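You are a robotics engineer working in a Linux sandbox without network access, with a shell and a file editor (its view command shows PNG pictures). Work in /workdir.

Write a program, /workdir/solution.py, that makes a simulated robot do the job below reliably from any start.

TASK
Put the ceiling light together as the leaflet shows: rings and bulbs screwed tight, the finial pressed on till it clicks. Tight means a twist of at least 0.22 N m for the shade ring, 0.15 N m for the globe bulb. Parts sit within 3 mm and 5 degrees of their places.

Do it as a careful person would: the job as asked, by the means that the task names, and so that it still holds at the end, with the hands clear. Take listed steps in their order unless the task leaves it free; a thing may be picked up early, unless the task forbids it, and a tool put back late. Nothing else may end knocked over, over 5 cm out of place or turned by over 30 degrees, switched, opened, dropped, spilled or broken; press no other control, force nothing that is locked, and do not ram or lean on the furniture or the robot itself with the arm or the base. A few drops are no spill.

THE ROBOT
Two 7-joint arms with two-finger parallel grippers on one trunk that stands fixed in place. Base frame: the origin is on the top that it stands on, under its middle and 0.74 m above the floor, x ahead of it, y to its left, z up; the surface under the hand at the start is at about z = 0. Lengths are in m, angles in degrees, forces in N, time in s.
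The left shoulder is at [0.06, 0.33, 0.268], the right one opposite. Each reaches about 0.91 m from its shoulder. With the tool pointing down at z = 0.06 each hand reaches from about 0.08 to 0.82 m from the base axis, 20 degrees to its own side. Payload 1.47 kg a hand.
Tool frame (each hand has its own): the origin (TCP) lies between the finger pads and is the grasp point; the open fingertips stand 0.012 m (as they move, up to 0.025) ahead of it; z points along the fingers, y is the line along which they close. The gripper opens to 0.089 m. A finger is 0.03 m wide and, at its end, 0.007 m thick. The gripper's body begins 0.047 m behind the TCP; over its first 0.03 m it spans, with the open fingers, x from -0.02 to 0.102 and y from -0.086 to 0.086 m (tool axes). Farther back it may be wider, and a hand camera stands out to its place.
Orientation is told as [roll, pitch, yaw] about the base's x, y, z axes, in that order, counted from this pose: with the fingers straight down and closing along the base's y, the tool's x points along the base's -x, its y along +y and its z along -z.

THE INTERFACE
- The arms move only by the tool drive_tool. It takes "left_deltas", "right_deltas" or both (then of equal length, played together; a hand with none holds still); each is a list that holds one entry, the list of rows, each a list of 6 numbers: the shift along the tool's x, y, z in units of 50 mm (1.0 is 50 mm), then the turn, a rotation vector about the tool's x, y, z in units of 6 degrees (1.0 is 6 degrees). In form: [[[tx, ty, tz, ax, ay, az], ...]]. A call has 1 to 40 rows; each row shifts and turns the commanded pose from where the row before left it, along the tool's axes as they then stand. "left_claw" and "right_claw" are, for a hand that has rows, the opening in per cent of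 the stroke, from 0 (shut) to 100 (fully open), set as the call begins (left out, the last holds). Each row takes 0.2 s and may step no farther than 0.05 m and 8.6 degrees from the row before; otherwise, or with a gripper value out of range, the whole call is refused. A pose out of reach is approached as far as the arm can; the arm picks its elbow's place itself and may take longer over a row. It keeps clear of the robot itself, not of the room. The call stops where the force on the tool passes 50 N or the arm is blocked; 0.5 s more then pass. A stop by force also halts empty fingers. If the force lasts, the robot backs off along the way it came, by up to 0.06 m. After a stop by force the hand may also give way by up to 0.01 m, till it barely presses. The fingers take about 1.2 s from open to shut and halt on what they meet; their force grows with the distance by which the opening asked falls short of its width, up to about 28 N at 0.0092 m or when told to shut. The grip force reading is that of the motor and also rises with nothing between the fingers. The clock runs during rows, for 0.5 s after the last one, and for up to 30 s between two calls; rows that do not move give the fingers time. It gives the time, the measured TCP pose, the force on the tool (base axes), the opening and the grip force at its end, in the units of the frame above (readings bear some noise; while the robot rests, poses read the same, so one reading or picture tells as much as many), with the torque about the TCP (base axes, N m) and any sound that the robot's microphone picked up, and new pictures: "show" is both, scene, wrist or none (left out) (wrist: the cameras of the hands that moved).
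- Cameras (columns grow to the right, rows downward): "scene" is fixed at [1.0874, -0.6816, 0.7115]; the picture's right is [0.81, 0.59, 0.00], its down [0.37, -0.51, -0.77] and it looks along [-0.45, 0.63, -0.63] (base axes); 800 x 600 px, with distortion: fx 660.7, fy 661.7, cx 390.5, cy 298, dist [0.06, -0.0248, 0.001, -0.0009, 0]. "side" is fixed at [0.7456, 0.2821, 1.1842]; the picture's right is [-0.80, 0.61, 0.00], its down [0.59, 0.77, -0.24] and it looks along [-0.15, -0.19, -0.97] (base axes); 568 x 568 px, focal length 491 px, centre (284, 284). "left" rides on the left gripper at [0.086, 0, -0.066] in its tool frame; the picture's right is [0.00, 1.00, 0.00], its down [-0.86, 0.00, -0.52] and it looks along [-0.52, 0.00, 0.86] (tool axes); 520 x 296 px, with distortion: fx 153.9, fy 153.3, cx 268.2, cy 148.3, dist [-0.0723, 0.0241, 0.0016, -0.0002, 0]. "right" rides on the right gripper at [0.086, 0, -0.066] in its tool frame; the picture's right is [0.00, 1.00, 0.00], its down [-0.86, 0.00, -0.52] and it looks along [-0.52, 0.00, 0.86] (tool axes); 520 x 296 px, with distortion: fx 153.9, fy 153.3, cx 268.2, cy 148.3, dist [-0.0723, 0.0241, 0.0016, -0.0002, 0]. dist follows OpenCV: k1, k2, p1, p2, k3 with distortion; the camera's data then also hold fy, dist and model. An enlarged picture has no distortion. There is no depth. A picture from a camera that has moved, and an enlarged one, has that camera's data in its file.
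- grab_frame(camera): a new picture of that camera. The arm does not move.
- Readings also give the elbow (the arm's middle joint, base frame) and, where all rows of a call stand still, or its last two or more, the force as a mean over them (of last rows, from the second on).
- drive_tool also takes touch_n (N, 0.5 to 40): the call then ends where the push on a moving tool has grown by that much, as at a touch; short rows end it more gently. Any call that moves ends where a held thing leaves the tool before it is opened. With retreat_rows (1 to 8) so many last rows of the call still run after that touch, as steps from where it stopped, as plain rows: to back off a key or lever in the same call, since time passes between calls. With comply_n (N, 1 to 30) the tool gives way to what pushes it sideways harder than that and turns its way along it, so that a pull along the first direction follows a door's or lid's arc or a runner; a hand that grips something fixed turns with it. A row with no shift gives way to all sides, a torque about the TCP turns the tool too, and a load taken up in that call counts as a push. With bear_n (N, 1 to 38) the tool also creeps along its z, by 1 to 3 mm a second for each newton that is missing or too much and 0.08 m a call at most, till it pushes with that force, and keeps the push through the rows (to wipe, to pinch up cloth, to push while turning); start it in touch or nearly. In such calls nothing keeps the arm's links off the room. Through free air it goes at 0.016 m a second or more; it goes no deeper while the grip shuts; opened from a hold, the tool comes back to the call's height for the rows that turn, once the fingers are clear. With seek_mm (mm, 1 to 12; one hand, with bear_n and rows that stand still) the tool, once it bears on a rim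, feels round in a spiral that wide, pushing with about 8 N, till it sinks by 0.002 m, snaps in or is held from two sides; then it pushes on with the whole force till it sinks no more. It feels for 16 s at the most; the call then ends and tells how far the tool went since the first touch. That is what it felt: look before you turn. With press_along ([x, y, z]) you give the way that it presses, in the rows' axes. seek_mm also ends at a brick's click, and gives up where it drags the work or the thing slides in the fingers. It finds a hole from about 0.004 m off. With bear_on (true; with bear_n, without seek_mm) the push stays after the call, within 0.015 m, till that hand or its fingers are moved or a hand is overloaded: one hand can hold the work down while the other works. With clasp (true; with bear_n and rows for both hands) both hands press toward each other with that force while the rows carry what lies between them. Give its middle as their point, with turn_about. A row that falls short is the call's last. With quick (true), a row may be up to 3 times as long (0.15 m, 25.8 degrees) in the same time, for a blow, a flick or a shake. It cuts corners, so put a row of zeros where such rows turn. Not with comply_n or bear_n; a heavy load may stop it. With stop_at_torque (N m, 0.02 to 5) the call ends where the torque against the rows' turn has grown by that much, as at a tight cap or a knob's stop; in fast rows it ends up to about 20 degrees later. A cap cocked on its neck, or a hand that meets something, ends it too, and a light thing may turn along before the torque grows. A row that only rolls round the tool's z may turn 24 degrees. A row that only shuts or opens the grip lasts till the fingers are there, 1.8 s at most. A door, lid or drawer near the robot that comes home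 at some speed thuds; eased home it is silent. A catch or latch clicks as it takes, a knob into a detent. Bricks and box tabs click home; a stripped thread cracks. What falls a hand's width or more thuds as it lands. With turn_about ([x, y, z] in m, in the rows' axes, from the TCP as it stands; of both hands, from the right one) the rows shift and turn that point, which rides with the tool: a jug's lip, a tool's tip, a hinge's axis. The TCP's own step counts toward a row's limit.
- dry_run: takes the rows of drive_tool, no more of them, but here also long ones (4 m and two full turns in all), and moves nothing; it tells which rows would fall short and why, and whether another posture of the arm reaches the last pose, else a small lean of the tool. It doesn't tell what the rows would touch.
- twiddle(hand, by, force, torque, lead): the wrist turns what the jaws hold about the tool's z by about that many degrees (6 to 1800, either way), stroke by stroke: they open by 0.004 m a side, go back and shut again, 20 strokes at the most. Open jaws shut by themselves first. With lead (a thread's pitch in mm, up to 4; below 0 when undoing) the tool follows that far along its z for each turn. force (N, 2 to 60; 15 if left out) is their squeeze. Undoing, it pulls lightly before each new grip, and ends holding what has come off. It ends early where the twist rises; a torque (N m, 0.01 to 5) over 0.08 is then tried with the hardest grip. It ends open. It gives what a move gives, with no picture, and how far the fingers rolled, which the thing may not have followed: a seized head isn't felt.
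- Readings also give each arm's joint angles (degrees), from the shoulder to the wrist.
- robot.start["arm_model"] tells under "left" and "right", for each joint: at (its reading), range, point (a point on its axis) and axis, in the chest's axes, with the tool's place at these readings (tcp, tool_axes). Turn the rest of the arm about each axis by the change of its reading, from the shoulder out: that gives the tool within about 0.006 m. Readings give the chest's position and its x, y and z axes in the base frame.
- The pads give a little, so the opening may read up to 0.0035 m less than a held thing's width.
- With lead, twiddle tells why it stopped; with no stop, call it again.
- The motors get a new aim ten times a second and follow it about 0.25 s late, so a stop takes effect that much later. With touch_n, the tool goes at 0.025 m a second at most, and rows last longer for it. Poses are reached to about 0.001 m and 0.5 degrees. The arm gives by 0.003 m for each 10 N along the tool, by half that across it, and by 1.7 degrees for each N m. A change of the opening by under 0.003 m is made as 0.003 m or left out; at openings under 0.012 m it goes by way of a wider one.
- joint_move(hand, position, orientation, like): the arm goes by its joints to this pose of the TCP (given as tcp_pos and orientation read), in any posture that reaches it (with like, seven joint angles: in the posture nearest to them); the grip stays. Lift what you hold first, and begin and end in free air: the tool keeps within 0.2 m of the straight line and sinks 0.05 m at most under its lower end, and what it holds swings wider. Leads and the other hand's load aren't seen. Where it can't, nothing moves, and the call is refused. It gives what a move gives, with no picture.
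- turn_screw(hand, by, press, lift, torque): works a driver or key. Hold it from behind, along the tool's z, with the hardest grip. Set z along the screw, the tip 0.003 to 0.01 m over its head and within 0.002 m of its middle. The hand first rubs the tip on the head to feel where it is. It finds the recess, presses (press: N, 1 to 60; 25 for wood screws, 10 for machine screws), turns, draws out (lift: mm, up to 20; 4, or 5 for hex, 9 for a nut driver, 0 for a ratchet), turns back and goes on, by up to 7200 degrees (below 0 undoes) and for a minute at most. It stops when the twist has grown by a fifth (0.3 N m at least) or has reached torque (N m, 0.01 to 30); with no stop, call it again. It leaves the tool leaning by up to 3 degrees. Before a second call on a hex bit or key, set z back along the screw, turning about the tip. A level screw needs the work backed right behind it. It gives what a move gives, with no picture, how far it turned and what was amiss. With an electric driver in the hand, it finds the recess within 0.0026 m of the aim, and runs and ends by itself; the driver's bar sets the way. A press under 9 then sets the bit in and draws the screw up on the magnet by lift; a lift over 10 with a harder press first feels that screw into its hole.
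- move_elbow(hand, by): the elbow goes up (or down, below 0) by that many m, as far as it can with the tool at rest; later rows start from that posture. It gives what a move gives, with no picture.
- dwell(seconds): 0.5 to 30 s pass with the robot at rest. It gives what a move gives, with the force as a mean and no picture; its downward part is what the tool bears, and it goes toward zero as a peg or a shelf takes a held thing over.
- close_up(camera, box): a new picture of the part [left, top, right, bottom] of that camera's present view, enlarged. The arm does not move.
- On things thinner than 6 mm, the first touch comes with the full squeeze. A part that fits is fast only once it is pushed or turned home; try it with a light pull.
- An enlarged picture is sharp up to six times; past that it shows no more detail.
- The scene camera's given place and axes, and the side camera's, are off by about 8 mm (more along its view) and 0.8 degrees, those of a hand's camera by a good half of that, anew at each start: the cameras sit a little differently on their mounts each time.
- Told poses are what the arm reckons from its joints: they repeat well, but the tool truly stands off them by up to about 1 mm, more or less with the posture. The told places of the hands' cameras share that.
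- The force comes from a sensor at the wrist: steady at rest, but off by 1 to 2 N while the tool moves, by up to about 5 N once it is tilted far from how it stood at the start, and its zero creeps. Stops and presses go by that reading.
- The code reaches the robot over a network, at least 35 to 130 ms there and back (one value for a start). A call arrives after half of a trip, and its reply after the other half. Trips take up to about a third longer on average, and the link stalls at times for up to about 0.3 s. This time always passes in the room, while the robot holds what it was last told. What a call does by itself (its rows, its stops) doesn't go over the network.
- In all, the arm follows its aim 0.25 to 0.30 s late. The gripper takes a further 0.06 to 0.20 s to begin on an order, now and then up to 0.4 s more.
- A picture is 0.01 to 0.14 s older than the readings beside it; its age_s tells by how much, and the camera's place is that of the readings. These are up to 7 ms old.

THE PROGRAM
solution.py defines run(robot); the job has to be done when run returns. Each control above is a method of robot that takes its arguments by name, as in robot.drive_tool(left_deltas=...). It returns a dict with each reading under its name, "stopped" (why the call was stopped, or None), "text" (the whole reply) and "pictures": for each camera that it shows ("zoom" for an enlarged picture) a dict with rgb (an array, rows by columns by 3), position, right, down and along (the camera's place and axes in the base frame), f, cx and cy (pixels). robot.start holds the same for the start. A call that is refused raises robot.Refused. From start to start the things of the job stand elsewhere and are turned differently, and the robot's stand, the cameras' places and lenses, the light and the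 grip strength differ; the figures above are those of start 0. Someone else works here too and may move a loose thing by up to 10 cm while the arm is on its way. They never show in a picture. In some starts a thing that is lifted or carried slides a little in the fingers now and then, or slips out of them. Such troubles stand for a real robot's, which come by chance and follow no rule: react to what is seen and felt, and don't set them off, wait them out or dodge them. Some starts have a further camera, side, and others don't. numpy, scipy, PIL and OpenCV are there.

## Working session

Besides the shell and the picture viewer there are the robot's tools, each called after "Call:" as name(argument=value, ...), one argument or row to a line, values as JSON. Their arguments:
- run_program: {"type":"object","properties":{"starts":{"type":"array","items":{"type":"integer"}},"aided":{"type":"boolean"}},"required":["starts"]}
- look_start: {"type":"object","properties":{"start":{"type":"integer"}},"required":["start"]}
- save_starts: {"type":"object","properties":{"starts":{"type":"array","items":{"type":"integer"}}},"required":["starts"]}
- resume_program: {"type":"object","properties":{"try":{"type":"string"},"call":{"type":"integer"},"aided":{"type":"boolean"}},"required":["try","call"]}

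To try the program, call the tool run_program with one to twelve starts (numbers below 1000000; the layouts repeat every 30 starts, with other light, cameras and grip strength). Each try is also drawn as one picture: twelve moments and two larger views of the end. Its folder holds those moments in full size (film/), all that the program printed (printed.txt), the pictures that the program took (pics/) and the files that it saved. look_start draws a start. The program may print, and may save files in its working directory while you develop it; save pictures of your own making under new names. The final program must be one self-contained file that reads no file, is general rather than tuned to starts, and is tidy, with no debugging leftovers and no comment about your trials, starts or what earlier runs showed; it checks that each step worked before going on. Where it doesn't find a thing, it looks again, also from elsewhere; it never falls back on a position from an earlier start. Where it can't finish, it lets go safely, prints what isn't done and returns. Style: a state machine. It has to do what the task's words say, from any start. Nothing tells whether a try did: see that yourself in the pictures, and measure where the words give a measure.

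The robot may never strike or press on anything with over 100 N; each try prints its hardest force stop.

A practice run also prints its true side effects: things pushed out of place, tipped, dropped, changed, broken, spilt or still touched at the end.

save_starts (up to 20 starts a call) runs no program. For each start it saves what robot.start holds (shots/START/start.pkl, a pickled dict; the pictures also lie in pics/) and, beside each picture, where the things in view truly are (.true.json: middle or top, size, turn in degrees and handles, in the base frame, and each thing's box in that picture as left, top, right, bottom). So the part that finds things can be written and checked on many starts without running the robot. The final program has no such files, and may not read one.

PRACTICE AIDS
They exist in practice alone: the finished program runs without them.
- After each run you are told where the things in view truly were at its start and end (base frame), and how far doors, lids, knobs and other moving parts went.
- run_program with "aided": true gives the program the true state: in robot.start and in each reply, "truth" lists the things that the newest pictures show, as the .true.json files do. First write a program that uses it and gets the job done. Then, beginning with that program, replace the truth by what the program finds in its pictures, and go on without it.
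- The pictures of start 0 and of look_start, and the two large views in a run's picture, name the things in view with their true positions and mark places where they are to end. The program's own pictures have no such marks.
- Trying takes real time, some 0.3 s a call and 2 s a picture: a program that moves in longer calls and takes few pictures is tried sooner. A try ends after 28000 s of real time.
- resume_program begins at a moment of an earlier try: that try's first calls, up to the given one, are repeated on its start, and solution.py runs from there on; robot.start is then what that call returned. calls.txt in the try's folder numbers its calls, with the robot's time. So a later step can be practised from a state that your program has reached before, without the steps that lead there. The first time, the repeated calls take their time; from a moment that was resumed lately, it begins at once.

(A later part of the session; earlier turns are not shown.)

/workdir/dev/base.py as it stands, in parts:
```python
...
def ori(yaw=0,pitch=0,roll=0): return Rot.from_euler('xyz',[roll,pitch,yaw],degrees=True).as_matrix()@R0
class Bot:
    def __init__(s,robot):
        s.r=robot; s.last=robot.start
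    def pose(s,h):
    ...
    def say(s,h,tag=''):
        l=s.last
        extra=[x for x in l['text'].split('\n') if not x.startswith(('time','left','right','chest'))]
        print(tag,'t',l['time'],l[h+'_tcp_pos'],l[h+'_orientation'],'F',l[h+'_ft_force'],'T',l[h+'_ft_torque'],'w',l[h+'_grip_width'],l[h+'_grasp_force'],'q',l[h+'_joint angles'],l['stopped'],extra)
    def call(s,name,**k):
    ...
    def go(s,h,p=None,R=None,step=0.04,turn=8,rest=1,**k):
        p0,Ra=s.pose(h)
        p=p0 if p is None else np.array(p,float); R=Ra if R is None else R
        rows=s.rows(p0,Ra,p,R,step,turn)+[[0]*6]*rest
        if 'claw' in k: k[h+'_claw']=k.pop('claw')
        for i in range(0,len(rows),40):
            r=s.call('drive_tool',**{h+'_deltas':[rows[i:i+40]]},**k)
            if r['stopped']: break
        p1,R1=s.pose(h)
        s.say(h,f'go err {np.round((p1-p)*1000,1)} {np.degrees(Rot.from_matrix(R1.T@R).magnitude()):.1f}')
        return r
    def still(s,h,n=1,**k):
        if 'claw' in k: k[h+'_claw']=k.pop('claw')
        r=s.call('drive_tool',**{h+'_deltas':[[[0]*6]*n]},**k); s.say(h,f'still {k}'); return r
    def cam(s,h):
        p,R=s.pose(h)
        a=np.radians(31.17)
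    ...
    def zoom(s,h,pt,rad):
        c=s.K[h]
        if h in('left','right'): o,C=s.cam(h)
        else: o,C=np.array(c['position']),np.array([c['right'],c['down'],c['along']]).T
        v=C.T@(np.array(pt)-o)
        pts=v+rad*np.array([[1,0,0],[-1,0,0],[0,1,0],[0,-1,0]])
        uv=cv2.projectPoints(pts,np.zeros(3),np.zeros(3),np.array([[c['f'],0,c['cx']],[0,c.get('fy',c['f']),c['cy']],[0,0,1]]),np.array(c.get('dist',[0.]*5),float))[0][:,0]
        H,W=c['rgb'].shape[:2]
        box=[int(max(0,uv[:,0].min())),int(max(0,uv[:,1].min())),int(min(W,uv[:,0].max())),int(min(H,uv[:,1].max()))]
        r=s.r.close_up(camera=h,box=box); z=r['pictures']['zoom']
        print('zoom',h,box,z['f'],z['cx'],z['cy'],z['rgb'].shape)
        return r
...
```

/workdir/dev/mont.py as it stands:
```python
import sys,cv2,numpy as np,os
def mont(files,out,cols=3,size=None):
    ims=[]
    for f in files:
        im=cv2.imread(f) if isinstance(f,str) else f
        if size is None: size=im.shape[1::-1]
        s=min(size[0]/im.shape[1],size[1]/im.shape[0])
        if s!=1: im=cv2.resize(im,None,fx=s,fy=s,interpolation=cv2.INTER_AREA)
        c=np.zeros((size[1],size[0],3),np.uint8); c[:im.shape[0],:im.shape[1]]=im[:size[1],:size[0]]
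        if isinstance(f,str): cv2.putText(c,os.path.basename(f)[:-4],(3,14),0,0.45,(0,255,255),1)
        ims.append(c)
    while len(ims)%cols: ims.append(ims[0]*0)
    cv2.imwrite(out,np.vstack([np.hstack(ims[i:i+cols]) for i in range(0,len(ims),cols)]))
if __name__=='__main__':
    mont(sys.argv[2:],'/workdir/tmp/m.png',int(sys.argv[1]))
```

View /workdir/tmp/m.png

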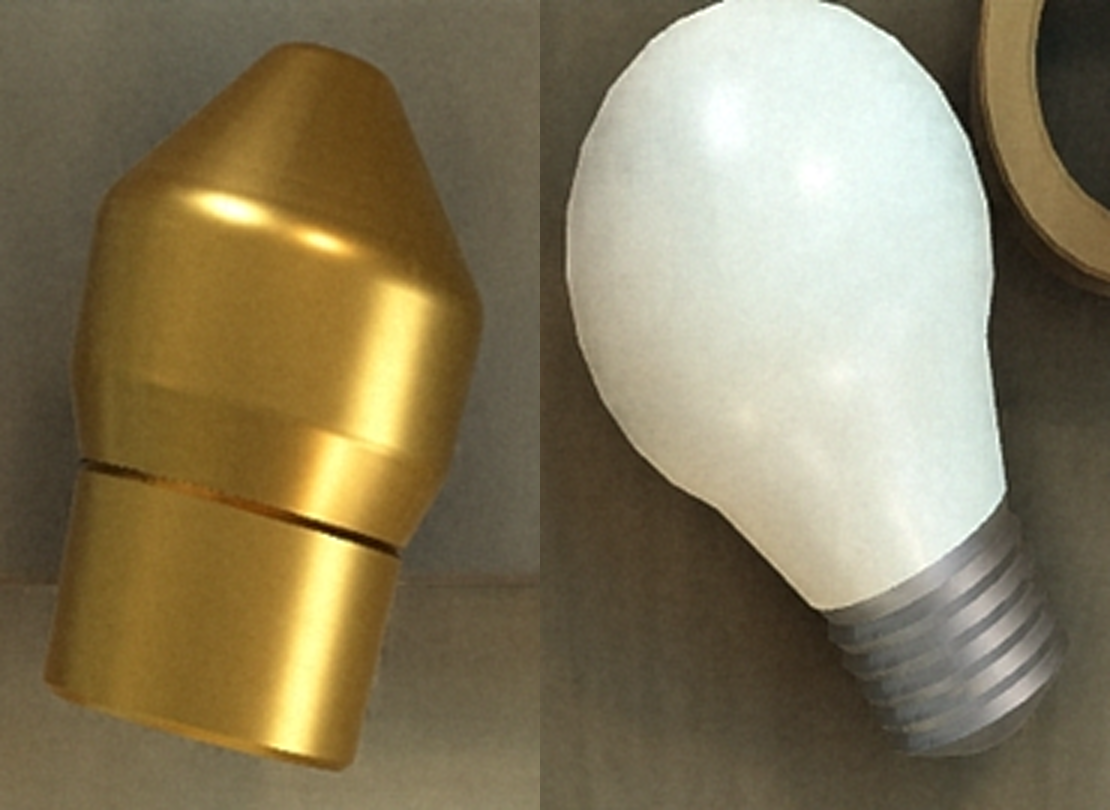

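```bash
cd /workdir; mkdir -p src; cat > src/10_geometry.py <<'E'
import itertools

import cv2
import numpy as np
from scipy.ndimage import gaussian_filter1d
from scipy.spatial.transform import Rotation

MM = 0.001
UP = np.array([0.0, 0.0, 1.0])


# ---------------------------------------------------------------- geometry

def unit(v):
    v = np.asarray(v, float)
    return v / (np.linalg.norm(v, axis=-1, keepdims=True) + 1e-12)


def norm(v):
    return float(np.linalg.norm(v))


def turn(rotvec):
    return cv2.Rodrigues(np.asarray(rotvec, float))[0]


def spin(axis, degrees):
    return turn(unit(axis) * np.radians(degrees))


def rotvec_of(matrix):
    return Rotation.from_matrix(matrix).as_rotvec()


def angle_between(a, b):
    return float(np.degrees(np.arccos(np.clip(unit(a) @ unit(b), -1, 1))))


def aligning(a, b):
    """The smallest rotation that takes direction a to direction b."""
    axis = np.cross(unit(a), unit(b))
    if norm(axis) < 1e-9:
        axis = np.cross(a, [0.6, 0.8, 0.0])
    return spin(axis, angle_between(a, b))


def heading(degrees, rise=0.0):
    a, b = np.radians([degrees, rise])
    return np.array([np.cos(a) * np.cos(b), np.sin(a) * np.cos(b), np.sin(b)])


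class Pose:
    """A rigid frame: position p and axes R (as columns)."""

    def __init__(self, p=(0, 0, 0), R=np.eye(3)):
        self.p, self.R = np.array(p, float), np.array(R, float)

    def __mul__(self, other):
        return Pose(self.p + self.R @ other.p, self.R @ other.R)

    def inverse(self):
        return Pose(-self.R.T @ self.p, self.R.T)

    def outward(self, points):
        return np.asarray(points, float) @ self.R.T + self.p

    def inward(self, points):
        return (np.asarray(points, float) - self.p) @ self.R

    def shifted(self, by):
        return Pose(self.p + by, self.R)

    def at_height(self, z):
        return Pose([self.p[0], self.p[1], z], self.R)

    def turned(self, rotation, about):
        return Pose(about + rotation @ (self.p - about), rotation @ self.R)

    def toward(self, other, share):
        swing = rotvec_of(self.R.T @ other.R)
        return Pose(self.p + share * (other.p - self.p), self.R @ turn(share * swing))

    def degrees_to(self, other):
        return float(np.degrees(norm(rotvec_of(self.R.T @ other.R))))

    @property
    def axis(self):
        return self.R[:, 2]


E
cat > src/20_shapes.py <<'E'
# ---------------------------------------------------------------- the parts

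GROUND, BLACK, BRASS, WHITE, STEEL, GREEN, COPPER, WOOD, GRIPPER = range(9)

# Each material's log brightness, log red/blue and log green/red under white light.
TONES = np.array([
    [4.6, 0.33, -0.07], [3.8, -0.04, 0.01], [4.4, 1.35, -0.32], [5.3, 0.00, 0.03], [4.6, -0.02, 0.00],
    [4.1, -0.35, 0.65], [4.4, 0.76, -0.33], [4.6, 0.62, -0.20], [3.5, 0.05, 0.00]])
TONE_SPREAD = np.array([0.75, 0.2, 0.12])


class Shape:
    """A body of revolution: rows of radius (mm), height (mm) and the material up to the next row.

    The outline runs outward along the foot, up the outside and back inward."""

    def __init__(self, name, outline):
        rows = np.array(outline, float)
        self.name = name
        self.r, self.h = rows[:, 0] * MM, rows[:, 1] * MM
        self.material = rows[:-1, 2].astype(int)
        self.dr, self.dh = np.diff(self.r), np.diff(self.h)
        self.radius, self.height = self.r.max(), self.h.max()
        self.reach = np.hypot(self.r, self.h - self.height / 2).max()

    def surface(self, along, around):
        """Points given by their place along the outline and their angle around the axis."""
        index = np.arange(len(self.r))
        r = np.interp(along, index, self.r)
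        return np.stack([r * np.cos(around), r * np.sin(around), np.interp(along, index, self.h)], -1)

    def contour(self, eye, step):
        """Places (along, around) and tangents of the edges that an eye may see."""
        off_axis, bearing = np.hypot(eye[0], eye[1]) + 1e-9, np.arctan2(eye[1], eye[0])
        level = self.dh * self.r[:-1] + self.dr * (eye[2] - self.h[:-1])
        along, around, tangent = [], [], []
        for k, r in enumerate(self.r[:-1]):
            if r > 0:
                a = np.linspace(0, 2 * np.pi, max(8, int(2 * np.pi * r / step)), endpoint=False)
                before, after = (self.dh[j] * off_axis * np.cos(a) > level[j] for j in (k - 1, k))
                a = bearing + a[(before != after) | (after & (self.material[k] != self.material[k - 1]))]
                along.append(np.full(len(a), float(k)))
                around.append(a)
                tangent.append(np.stack([-np.sin(a), np.cos(a), 0 * a], -1))
            if abs(level[k]) < abs(self.dh[k]) * off_axis:
                count = int(np.hypot(self.dr[k], self.dh[k]) / step + 0.5)
                for a in bearing + np.array([-1, 1]) * np.arccos(level[k] / (self.dh[k] * off_axis)):
                    along.append(k + (np.arange(count) + 0.5) / max(count, 1))
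                    around.append(np.full(count, a))
                    way = unit([self.dr[k] * np.cos(a), self.dr[k] * np.sin(a), self.dh[k]])
                    tangent.append(np.tile(way, (count, 1)))
        return np.concatenate(along), np.concatenate(around), np.concatenate(tangent)

    def cast(self, eye, rays):
        """Distance to the first surface along each ray, and its material."""
        r, h, dr = self.r[:-1], self.h[:-1], self.dr
        dh = np.where(self.dh == 0, 1e-6, self.dh)
        x, y, z = rays[:, :1], rays[:, 1:2], rays[:, 2:]
        k = dh * r + dr * (eye[2] - h)
        a = dh ** 2 * (x * x + y * y) - (dr * z) ** 2
        b = dh ** 2 * (x * eye[0] + y * eye[1]) - k * dr * z
        c = dh ** 2 * (eye[0] ** 2 + eye[1] ** 2) - k * k
        with np.errstate(all="ignore"):
            root = np.sqrt(b * b - a * c)
            t = np.stack([(-b - root) / a, (-b + root) / a])
            share = (eye[2] + t * z - h) / dh
            t = np.where((share >= 0) & (share <= 1) & (t > 0), t, np.inf).min(0)
        return t.min(1), self.material[t.argmin(1)]


def pipe(name, bore, outside, height, bevel, material):
    inner, outer = bore / 2, outside / 2
    points = [(inner + bevel, 0), (outer - 0.4, 0), (outer, 0.4), (outer, height - 0.4), (outer - 0.4, height),
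              (inner + bevel, height), (inner, height - bevel), (inner, bevel), (inner + bevel, 0)]
    return Shape(name, [(r, h, material) for r, h in points])


class Body:
    """A shape at a pose; the pose's origin is the middle of its foot."""

    def __init__(self, shape, pose):
        self.shape, self.pose = shape, pose

    def point(self, height):
        return self.pose.p + height * self.pose.axis

    @property
    def middle(self):
        return self.point(self.shape.height / 2)

    @property
    def tilt(self):
        return angle_between(self.pose.axis, UP)

    def cast(self, eye, rays):
        distance, material = np.full(len(rays), np.inf), np.zeros(len(rays), int)
        way = self.middle - eye
        near = way @ way - (rays @ way) ** 2 < self.shape.reach ** 2
        if near.any():
            distance[near], material[near] = self.shape.cast(self.pose.inward(eye), rays[near] @ self.pose.R)
        return distance, material


E
cat > src/30_vision.py <<'E'
# ---------------------------------------------------------------- seeing

def tone_of(rgb):
    rgb = np.maximum(rgb, 0) + 6.0
    red, green, blue = rgb[..., 0], rgb[..., 1], rgb[..., 2]
    return np.log(np.stack([(red + green + blue) / 3, red / blue, green / red], -1))


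class Camera:
    """A camera's lens, with what has been learnt about its mount and its colour cast."""

    def __init__(self, name, picture):
        self.name = name
        self.height, self.width = picture["rgb"].shape[:2]
        self.matrix = np.array([[picture["f"], 0, picture["cx"]],
                                [0, picture.get("fy", picture["f"]), picture["cy"]], [0, 0, 1]], float)
        self.distortion = np.array(picture.get("dist", np.zeros(5)), float)
        self.mount_error = Pose()
        self.gain = np.ones(3, np.float32)


class View:
    """One picture without distortion."""

    def __init__(self, camera, picture, blinds=()):
        self.camera, self.blinds = camera, list(blinds)
        self.raw = np.asarray(picture["rgb"], np.uint8)
        self.told = Pose(picture["position"], Rotation.from_matrix(
            np.array([picture["right"], picture["down"], picture["along"]]).T).as_matrix())
        self.f, self.centre = float(picture["f"]), np.array([picture["cx"], picture["cy"]], float) - 0.5
        self.size = np.array(self.raw.shape[1::-1])

    @property
    def pose(self):
        return self.told * self.camera.mount_error

    def project(self, points):
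        local = self.pose.inward(points)
        return self.f * local[..., :2] / np.maximum(local[..., 2:], 1e-3) + self.centre

    def rays(self, pixels):
        flat = (np.asarray(pixels, float) - self.centre) / self.f
        return unit(np.concatenate([flat, np.ones_like(flat[..., :1])], -1)) @ self.pose.R.T

    def on_level(self, pixels, z):
        eye, rays = self.pose.p, self.rays(pixels)
        return eye + rays * (z - eye[2]) / np.minimum(rays[..., 2:], -1e-3)

    def holds(self, pixels, margin=0):
        return ((pixels >= margin) & (pixels <= self.size - 1 - margin)).all(-1)

    def scale_at(self, point):
        """Pixels per metre."""
        return self.f / max(self.pose.inward(point)[2], 0.02)

    def colours(self, pixels):
        grid = np.asarray(pixels, np.float32).reshape(len(pixels), -1, 2)
        found = cv2.remap(self.raw, grid, None, cv2.INTER_LINEAR, borderMode=cv2.BORDER_REPLICATE)
        return found.reshape(pixels.shape[:-1] + (3,)) * self.camera.gain

    def expected(self, pixels, things):
        """The material that each pixel should show, and the index of the thing that it belongs to."""
        eye, rays = self.pose.p, self.rays(pixels)
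        nearest = np.full(len(rays), np.inf)
        material, owner = np.full(len(rays), GROUND), np.full(len(rays), -1)
        for index, thing in enumerate(list(things) + self.blinds):
            distance, kind = thing.cast(eye, rays)
            front = distance < nearest
            nearest[front], material[front], owner[front] = distance[front], kind[front], index
        return material, owner


class Edges:
    """The colour edges of one body in one view, sought within reach (m) of where they should be."""

    def __init__(self, view, body, others, reach, blur):
        self.view = view
        scale = view.scale_at(body.middle)
        step = max(2.5 / scale, body.shape.reach / 40)
        along, around, tangent = body.shape.contour(body.pose.inward(view.pose.p), step)
        local = body.shape.surface(along, around)
        pixels = view.project(body.pose.outward(local))
        run = unit(view.project(body.pose.outward(local + 1e-4 * tangent)) - pixels)
        normal = run[:, ::-1] * [1, -1]
        sides = np.array([-1.0, 1.0, -3.0, 3.0])[:, None, None]
        material, owner = (found.reshape(4, -1) for found in view.expected(
            (pixels + sides * normal).reshape(-1, 2), [body] + list(others)))
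        contrast = (TONES[material[1]] - TONES[material[0]]) / TONE_SPREAD
        keep = (view.holds(pixels, 3) & (owner[:2] == 0).any(0) & (material != GRIPPER).all(0)
                & (np.linalg.norm(contrast, axis=1) > 1))
        self.along, self.around, self.normal = along[keep], around[keep], normal[keep]
        self.found, self.strength = pixels[keep], np.zeros(keep.sum())
        if keep.any():
            self._search(run[keep], contrast[keep], int(np.clip(reach * scale, 3, 70)), blur)

    def _search(self, run, contrast, reach, blur):
        offsets = np.arange(-reach - 5, reach + 6)
        grid = (self.found[:, None, None] + offsets[:, None, None] * self.normal[:, None, None]
                + np.array([-1.5, -0.5, 0.5, 1.5])[:, None] * run[:, None, None])
        colour = self.view.colours(grid).mean(2)
        share = np.einsum("nkc,nc->nk", tone_of(colour) / TONE_SPREAD, contrast / (contrast ** 2).sum(1)[:, None])
        rise = gaussian_filter1d(share, blur, axis=1, order=1, mode="nearest") * blur * 3.2
        peaks = (rise >= np.roll(rise, 1, 1)) & (rise > np.roll(rise, -1, 1)) & (abs(offsets) <= reach)
        merit = peaks * np.minimum(rise, 0.9) * (1 - 0.45 * abs(offsets) / reach)
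        best, rows = np.clip(merit.argmax(1), 5, len(offsets) - 6), np.arange(len(colour))
        self.strength = (peaks * rise)[rows, best]
        window = colour[rows[:, None], best[:, None] + np.arange(-5, 6)]
        jump = window[:, 7:9].mean(1) - window[:, 2:4].mean(1)
        jump -= 0.6 * jump.mean(1, keepdims=True)
        slope = gaussian_filter1d(np.einsum("nkc,nc->nk", window, jump), 0.9, axis=1, order=1, mode="nearest")
        top = 3 + slope[:, 3:8].argmax(1)
        left, middle, right = (slope[rows, top + k] for k in (-1, 0, 1))
        fine = np.clip(0.5 * (right - left) / np.maximum(2 * middle - left - right, 1e-6), -0.5, 0.5)
        self.found = self.found + (offsets[best] + top - 5 + fine)[:, None] * self.normal

    def misses(self, body):
        """How many pixels each edge of this body lies from the edge that was found."""
        pixels = self.view.project(body.pose.outward(body.shape.surface(self.along, self.around)))
        return ((pixels - self.found) * self.normal).sum(1)


def fit_edges(build, spread, views, others, reaches):
    """Adjust the numbers that build() turns into bodies till their edges match the views.

    spread tells how far each number may be from zero. Gives the numbers, the share of the
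    edges that were found in place, and the count of edges."""
    spread = np.asarray(spread, float)
    x, support, count = np.zeros(len(spread)), 0.0, 0
    for reach in reaches:
        bodies = build(x * spread)
        edges = [(k, Edges(view, body, bodies[:k] + bodies[k + 1:] + list(others), reach * MM, 1.3))
                 for view in views for k, body in enumerate(bodies)]
        trust = np.clip(np.concatenate([e.strength for _, e in edges]) * 2.5 - 0.5, 0, 1)
        wide = np.concatenate([np.full(len(e.along), reach * MM * e.view.scale_at(bodies[k].middle))
                               for k, e in edges])
        count = len(trust)
        if trust.sum() < 8:
            return x * spread, 0.0, count

        def misses(numbers):
            built = build(numbers * spread)
            return np.concatenate([e.misses(built[k]) for k, e in edges])

        start = misses(x)
        jacobian = np.stack([(misses(x + 1e-3 * e) - start) / 1e-3 for e in np.eye(len(x))], 1)
        change = np.zeros(len(x))
        for tolerance in (1.0, 0.5, 0.35, 0.25, 0.18, 0.12, 0.12):
            miss = (start + jacobian @ change) / np.maximum(tolerance * wide, 1.0)
            weighted = jacobian.T * (0.5 * trust / (1 + miss ** 2) ** 2)
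            change = -np.linalg.solve(weighted @ jacobian + np.eye(len(x)), weighted @ start + x)
        x = x + change
        support = float(np.mean((abs(misses(x)) < np.maximum(1.3, 0.4 * wide)) & (trust > 0.2)))
    return x * spread, support, count


E
cat > dev/vis.py <<'E'
import json,glob,pickle,os,sys,time
sys.path.insert(0,'/workdir/dev')
from mont import mont
def loadpic(f):
    p=json.load(open(f[:-4]+'.json')); p['rgb']=np.ascontiguousarray(cv2.imread(f)[:,:,::-1]); return p
def overlay(view,bodies,others=(),k=1,found=False):
    im=cv2.resize(np.ascontiguousarray(view.raw[:,:,::-1]),None,fx=k,fy=k,interpolation=cv2.INTER_CUBIC)
    for i,b in enumerate(bodies):
        if not view.holds(view.project(b.middle),-150): continue
        e=Edges(view,b,list(bodies[:i])+list(bodies[i+1:])+list(others),0.001,1.3)
        px=view.project(b.pose.outward(b.shape.surface(e.along,e.around)))
        m=e.misses(b)
        for p,q,s,mm in zip(px,e.found,e.strength,m):
            c=(0,255,0) if s>0.28 and abs(mm)<1.3 else (0,0,255)
            x,y=((q if found else p)+0.5)*k
            if 0<=x<im.shape[1] and 0<=y<im.shape[0]: im[int(y):int(y)+1+(k>1),int(x):int(x)+1+(k>1)]=c
    return im
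E
cat > dev/g1.py <<'E'
for f in ('src/10_geometry.py','src/20_shapes.py','src/30_vision.py','dev/vis.py'): exec(open('/workdir/'+f).read())
np.set_printoptions(precision=2,suppress=True,linewidth=150)
d='runs/004_start0/pics/'
L=Camera('left',loadpic(d+'000_left.png'));Rr=Camera('right',loadpic(d+'000_right.png'))
S=Camera('scene',loadpic(d+'000_scene.png'))
views=[View(L,loadpic(d+f'{i:03d}_zoom.png')) for i in (7,10,12,15)]+[View(Rr,loadpic(d+f'{i:03d}_zoom.png')) for i in (38,40,43)]
sv=[View(S,loadpic(f'runs/003_start0/pics/{i:03d}_zoom.png')) for i in (7,8,10)]
def build(x):
    L.mount_error=Pose(x[0:3]*MM,turn(np.radians(x[3:6])));Rr.mount_error=Pose(x[6:9]*MM,turn(np.radians(x[9:12])))
    S.mount_error=Pose(x[12:15]*MM,turn(np.radians(x[15:18])))
    g=G+x[18:]
    can=Shape('c',[(0,0,COPPER),(g[0],0,COPPER),(g[0],g[1],COPPER),(g[0]-5,g[2],COPPER),(0,g[2],COPPER)])
    so=Shape('s',[(0,0,BLACK),(g[3],0,BLACK),(g[3],g[4]-1,BLACK),(g[3]-1,g[4],BLACK),(0,g[4],BLACK)])
    rod=Shape('r',[(0,0,STEEL),(g[5],0,STEEL),(g[5],g[6]-1,STEEL),(g[5]-1,g[6],STEEL),(0,g[6],STEEL)])
    c=np.array([0.55,0.03,0.012])
    return [Body(can,Pose(c)),Body(rod,Pose(c))]+[Body(so,Pose(c+g[7]*MM*heading(a+g[8]))) for a in (180,60,-60)]
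G=np.array([130,11,16,19,78,5,112,92,0.])
t=time.time()
x,s,n=fit_edges(build,[4,4,4,.5,.5,.5]*2+[8,8,12,.8,.8,.8]+[.01,2,2,1,3,1,.01,5,2],views+sv,[],[25,15,10,6,4,2,1,1,1])
print(time.time()-t,x[:18].reshape(3,6),G+x[18:],s,n)
b=build(x)
mont([overlay(v,b) for v in views[:2]+views[4:5]+sv[:1]],'tmp/m.png',2,(800,602))
pickle.dump(x,open('tmp/x0.pkl','wb'))
E
python3 dev/g1.py
```

```text
1.3345451354980469 [[ 0.46  2.11 -3.03 -0.64  0.09  0.24]
 [-5.   -1.64  0.58 -0.66  0.3  -0.26]
 [-5.51 -0.44  9.98 -0.48  0.44  0.09]] [130.    12.18  20.01  18.82  78.99   4.98 112.    94.02  -0.09] 0.8088824171823807 5494
```

View /workdir/tmp/m.png

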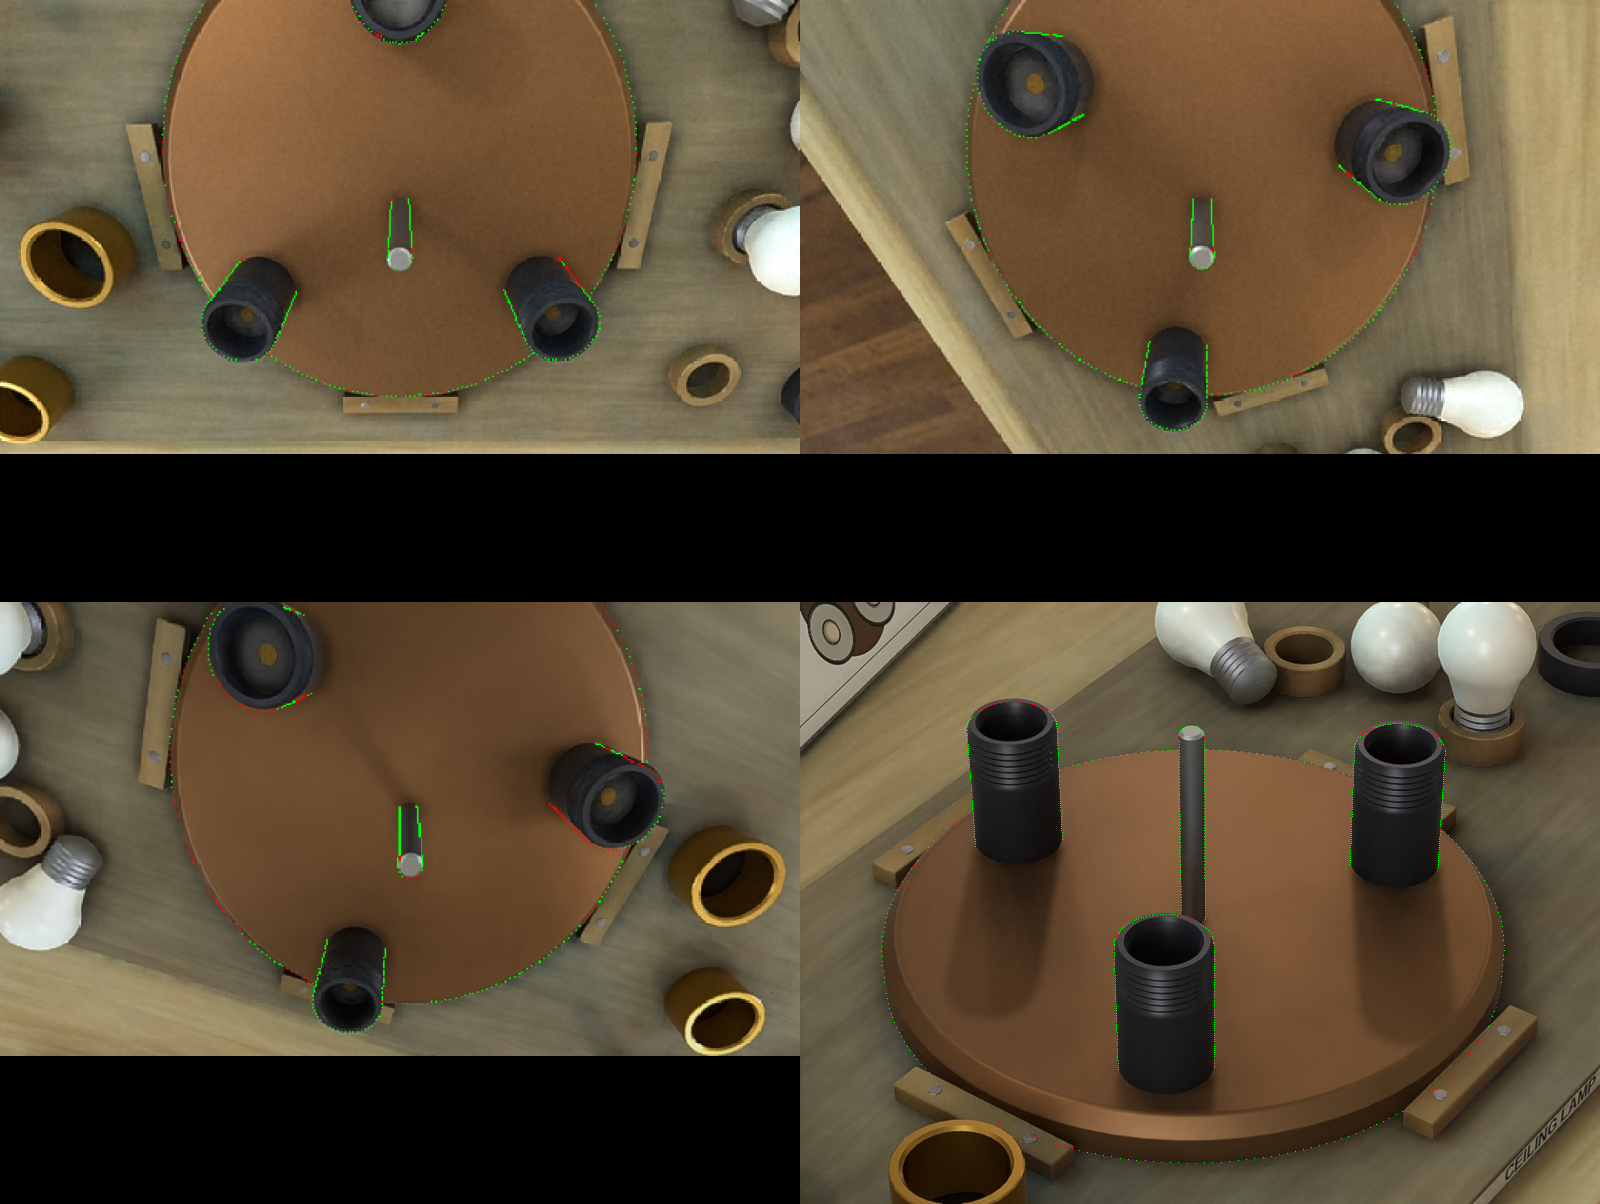

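```bash
cd /workdir; cat > dev/g2.py <<'E'
src=open('/workdir/dev/g1.py').read().split('t=time.time()')[0]
src=src.replace("so=Shape('s',[(0,0,BLACK),(g[3],0,BLACK)","so=Shape('s',[(0,g[9],BLACK),(g[3],g[9],BLACK)").replace("(g[0]-5,g[2],COPPER),(0,g[2],COPPER)","(g[0]-g[10],g[9]-.01,COPPER),(0,g[9]-.01,COPPER)").replace("G=np.array([130,11,16,19,78,5,112,92,0.])","G=np.array([130,12,16,19,79,5,112,94,0.,19,5])")
exec(src)
x,s,n=fit_edges(build,[4,4,4,.5,.5,.5]*2+[8,8,12,.8,.8,.8]+[.01,2,2,1,3,1,.01,5,2,2,2],views+sv,[],[25,15,10,6,4,2,1,1,1])
print(x[:18].reshape(3,6),G+x[18:],s,n); lamp=build(x)
def V(c,i): return View(c,loadpic((d if c is not S else 'runs/003_start0/pics/')+f'{i:03d}_zoom.png'))
def fitshape(mk,g0,sp,poses,vs,others=(),fixz=True,reaches=[8,5,3,2,1,1,0.6]):
    g0=np.array(g0,float);n=len(g0)
    def bd(x):
        sh=mk(g0+x[:n]);out=[]
        for i,(c,ax) in enumerate(poses):
            y=x[n+5*i:n+5*i+5];R=aligning(UP,ax)@turn([y[3],y[4],0])
            out.append(Body(sh,Pose(np.array(c)+y[:3]*MM-R[:,2]*sh.height/2*(ax[2]<.99),R)))
        return out
    spread=list(sp)
    for c,ax in poses: spread+=[3,3,0.05,1e-4,1e-4] if ax[2]>.99 else [2,2,.3,.1,.1]
    x,s,c=fit_edges(bd,spread,vs,lamp+list(others),reaches)
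    print(mk.__name__,g0+x[:n],s,c,[(np.round(b.middle*1000,1),round(b.tilt,1)) for b in bd(x)])
    ims.extend([overlay(v,bd(x),lamp+list(others)) for v in vs[:2]])
    return bd(x)
ims=[]
def bulb(g):
    R,H,hn,rc,hc,r0,h0,rg=g
    a0=np.arcsin((hn-(H-R))/R)
    return Shape('b',[(0,0,STEEL),(r0,0,STEEL),(rc,h0,STEEL),(rc,hc-1,STEEL),(rg,hc,WHITE)]+[(R*np.cos(a),H-R+R*np.sin(a),WHITE) for a in np.linspace(a0,np.pi/2,12)])
bu=fitshape(bulb,[22.5,76,38,13,22,6,5,13],[1,1,2,1,2,2,2,1],[([0.565,0.235,0.012],UP),([0.498,0.268,0.031],heading(66-180,12)),([0.431,0.211,0.031],heading(-75-90,12))],[V(S,8),V(L,20),V(L,17),V(L,10)],reaches=[12,10,8,5,3,2,1,1])
def sleeve(g): return pipe('s',*g,BRASS)
fitshape(sleeve,[39,50,34,1],[1,1,1,.3],[([0.677,-0.224,.012],UP),([0.579,-0.155,.012],UP),([0.498,-0.208,.012],UP)],[V(Rr,34),V(S,10)])
def ring(g): return pipe('s',*g,BLACK)
fitshape(ring,[39,53,16,1],[1,1,1,.3],[([0.574,0.323,.012],UP),([0.569,0.421,.012],UP),([0.68,0.325,.012],UP)],[V(L,23),V(S,9),V(L,17)],bu)
def holder(g): return pipe('s',*g,WOOD)
fitshape(holder,[28,39,18,1],[1,1,1,.3],[([x,0.235,.012],UP) for x in (.465,.565,.665)],[V(L,21),V(S,9),V(S,8),V(L,17),V(L,20),V(L,7)],bu)
def shade(g):
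    ro,ri,H,hw,rh,hh=g
    return Shape('s',[(rh,0,GREEN),(28,0,GREEN),(ro,hw,GREEN),(ro,H,GREEN),(ri,H,WHITE),(ri,hw+1,WHITE),(28,hh,WHITE),(rh,hh,WHITE),(rh,0,WHITE)])
fitshape(shade,[67,63,31,19,20,2],[1,1,1,3,1,1],[([0.67,-0.354,.012],UP),([0.412,-0.362,.012],UP),([0.436,0.458,.012],UP)],[V(Rr,32),V(S,8),V(S,11),V(S,9)])
def finial(g):
    r1,h1,r2,h2,r3,h3,r4,H=g
    return Shape('f',[(r,h,BRASS) for r,h in [(0,0),(r1-.4,0),(r1,.4),(r1,h1),(r2,h2),(r3,h3),(r4,H),(0,H)]])
fitshape(finial,[9,12,11,16,11,23,3,33],[1]*8,[([0.67,0.461,.023],heading(-102,-3))],[V(L,25),V(S,9)])
mont(ims,'tmp/m.png',3,(600,400))
E
python3 dev/g2.py
```

```text
[[ 0.6   1.75 -2.5  -0.64  0.05  0.25]
 [-5.08 -1.31  0.78 -0.55  0.31 -0.27]
 [-5.94 -6.79  9.78 -0.83  0.46  0.13]] [130.    11.6   16.    18.84  78.23   4.97 112.    94.06  -0.12  19.91   6.57] 0.8252393980848153 5848
bulb [22.49 77.09 40.35 12.7  22.51  2.62 13.43 12.05] 0.6814658210007047 1419 [(array([565.7, 234.4,  50.6]), 0.0), (array([498. , 267.8,  31. ]), 77.2), (array([432.2, 211.5,  31. ]), 76.0)]
sleeve [39.8  49.36 34.25  1.21] 0.8886255924170616 1266 [(array([ 676.7, -224.6,   29.1]), 0.0), (array([ 578.6, -155.2,   29.1]), 0.0), (array([ 497.7, -207.9,   29.1]), 0.0)]
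ring [39.39 52.02 16.45  1.65] 0.7289504036908881 1734 [(array([573.9, 322.4,  20.3]), 0.0), (array([569.9, 421. ,  20.2]), 0.0), (array([680.8, 324.6,  20.2]), 0.0)]
holder [28.18 39.84 16.26  0.91] 0.7685459940652819 2022 [(array([465. , 234.4,  20.2]), 0.0), (array([565.5, 234.6,  20.2]), 0.0), (array([665.7, 234.6,  20.1]), 0.0)]
shade [67.02 63.02 30.26 14.91 20.49  2.22] 0.7608841259209645 1493 [(array([ 668.6, -354.1,   27.1]), 0.0), (array([ 411.3, -363.2,   27.1]), 0.0), (array([435.8, 460.3,  27.1]), 0.0)]
finial [ 9.47 11.78 10.93 16.18 10.92 23.96  3.05 32.83] 0.7354497354497355 378 [(array([670.1, 460.5,  22.7]), 91.6)]
```

View /workdir/tmp/m.png

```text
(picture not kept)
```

```bash
cd /workdir
python3 - <<'E'
s=open('/workdir/dev/base.py').read()
s=s.replace("s.r=robot; s.last=robot.start","s.r=robot; s.last=robot.start; s.cmd={}")
s=s.replace("""        p0,Ra=s.pose(h)
        p=p0""","""        p0,Ra=s.cmd.get(h) or s.pose(h)
        p=p0""")
s=s.replace("""        p1,R1=s.pose(h)
        s.say""","""        p1,R1=s.pose(h)
        s.cmd[h]=None if r['stopped'] or 'bear_n' in k or 'comply_n' in k else (p,R)
        s.say""")
s=s.replace("s.say(h,f'still {k}'); return r","s.say(h,f'still {k}')\n        if r['stopped'] or 'bear_n' in k or 'comply_n' in k: s.cmd[h]=None\n        return r")
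s=s.replace("'q',l[h+'_joint angles']","'q',[round(x) for x in l[h+'_joint angles']]").replace("        print('zoom'","        0 and print('zoom'")
s+='''
    def inhand(s,h,rad=0.04,off=(0,0,0.02)):
        p,R=s.pose(h); return s.zoom(h,p+R@np.array(off),rad)
def tr(r,name):
    print('  TRUTH',[(t['centre'],t['yaw'],t['tilt']) for t in r['truth'] if name in t['name']])
def tip(w): return 0.012+np.sqrt(0.055**2-(0.035465-(0.089-w)/2)**2)-0.042039
C=np.array([0.55,0.03,0])
SOCK=[C+0.094*np.array([np.cos(a),np.sin(a),0]) for a in np.radians([60,180,-60])]
Z=np.array([0,0,1.])
'''
open('/workdir/dev/base.py','w').write(s)
E
cat > dev/e2.py <<'E'
def run(robot):
    b=Bot(robot);h='right'
    b.go('left',[0.4,0.4,0.3],ori(60))
    for i,(p,s,off) in enumerate(zip([(0.6767,-0.2243),(0.5786,-0.155),(0.4977,-0.208)],SOCK,[0,0.0015,0.003])):
        R=ori(-60)
        b.go(h,[*p,0.16],R,claw=80)
        b.go(h,[*p,0.046],R,step=0.02)
        b.still(h,1,claw=0)
        b.go(h,[*p,0.17],R,step=0.02)
        b.go(h,s+[off,0,0.17],R)
        b.go(h,s+[off,0,0.135],R,rest=2)
        if i==0:
            tr(b.inhand(h),'sleeve'); b.zoom('scene',s+[0,0,0.19],0.13); robot.grab_frame(camera=h)
        r=b.go(h,s+[off,0,0.06],R,step=0.004,touch_n=6,rest=0)
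        if b.pose(h)[0][2]>0.08:
            b.still(h,2,bear_n=10,seek_mm=5)
        b.still(h,2)
        b.still(h,1,claw=72)
        b.go(h,s+[off,0,0.17],R)
    tr(b.zoom('scene',C+[0,0,0.05],0.13),'')
    p=(0.425,-0.185);R=ori(-30)
    b.go(h,[*p,0.17],R,claw=50)
    b.go(h,[*p,0.088],R,step=0.02)
    b.still(h,1,claw=0)
    b.go(h,[*p,0.22],R)
    b.go(h,C+[0,0,0.22],R)
    b.go(h,C+[0,0,0.206],R,rest=2)
    tr(b.inhand(h,0.045,(0,0,0.035)),'tube'); b.zoom('scene',C+[0,0,0.24],0.13);b.zoom('side',C+[0,0,0.24],0.13)
    b.go(h,C+[0,0,0.10],R,step=0.004,touch_n=6,rest=0)
    b.still(h,2)
    b.still(h,1,claw=40)
    b.go(h,C+[0,0,0.22],R)
    b.go(h,[0.45,-0.3,0.25],R)
    tr(b.zoom('scene',C+[0,0,0.08],0.08),'tube')
    print('.'*3000)
E
cat dev/base.py dev/e2.py > solution.py
```

```text
(no output)
```

Call:
run_program(
  starts=[0],
  aided=true,
)

```text
start 0: the program ran to its end; ended at 103 s after 52 calls; force stops 0; side effects: none; picture: runs/005_start0/film.png
truly, at the start (base frame, m): socket sleeve middle [0.677, -0.224, 0.029], turned -97.0 degrees; enamel shade middle [0.67, -0.354, 0.028], turned -174.0 degrees; socket sleeve middle [0.579, -0.155, 0.029], turned 167.0 degrees; enamel shade middle [0.412, -0.362, 0.028], turned 81.0 degrees; socket sleeve middle [0.498, -0.208, 0.029], turned 48.0 degrees; enamel shade middle [0.436, 0.458, 0.028], turned -39.0 degrees; stem tube middle [0.425, -0.185, 0.053], turned 90.0 degrees; shade ring middle [0.574, 0.323, 0.02], turned 4.0 degrees; shade ring middle [0.569, 0.421, 0.02], turned 92.0 degrees; shade ring middle [0.68, 0.325, 0.02], turned 90.0 degrees; globe bulb middle [0.431, 0.211, 0.031], turned -75.0 degrees; globe bulb middle [0.565, 0.235, 0.05], turned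 90.0 degrees; globe bulb middle [0.498, 0.268, 0.031], turned 66.0 degrees; finial middle [0.67, 0.461, 0.023], turned -35.0 degrees; light leaflet middle [0.213, 0.012, 0.133], turned 101.0 degrees; lamp canopy middle [0.55, 0.03, 0.068], turned 90.0 degrees
truly, at the end (base frame, m): socket sleeve middle [0.684, -0.166, 0.029], turned -97.0 degrees; enamel shade middle [0.67, -0.354, 0.028], turned -174.0 degrees; socket sleeve middle [0.455, 0.028, 0.049], turned 166.0 degrees; enamel shade middle [0.412, -0.362, 0.028], turned 81.0 degrees; socket sleeve middle [0.598, -0.052, 0.049], turned 47.0 degrees; enamel shade middle [0.436, 0.458, 0.028], turned -39.0 degrees; stem tube middle [0.55, 0.029, 0.073], turned 84.0 degrees; shade ring middle [0.574, 0.323, 0.02], turned 4.0 degrees; shade ring middle [0.569, 0.421, 0.02], turned 92.0 degrees; shade ring middle [0.68, 0.325, 0.02], turned 90.0 degrees; globe bulb middle [0.431, 0.211, 0.031], turned -75.0 degrees; globe bulb middle [0.565, 0.235, 0.05], turned 90.0 degrees; globe bulb middle [0.498, 0.268, 0.031], turned 66.0 degrees; finial middle [0.67, 0.461, 0.023], turned -35.0 degrees; drop cloth middle [0.222, 0.59, 0.025], its own corners [[0.142, 0.687, 0.007], [0.19, 0.593, 0.001], [0.141, 0.512, 0.04], [0.304, 0.586, 0.003]], 16% lying open; lamp canopy middle [0.55, 0.029, 0.068], turned 90.0 degrees
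................................................................................................................................................................................................................................................................................................................................................................................................................................................................................................................................................................................................................................................................................................................................................................................................................................................................................................................................................................................................................................................................................................................................................................................................................................................................................................................................................................................................................................................................................................................................................................................................................................................................................................................................................................................................................................................................................................................................................................................................................................................................................................................................................................................................................................................................................................................................................................................................................................................................................................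...................................................................................................
```

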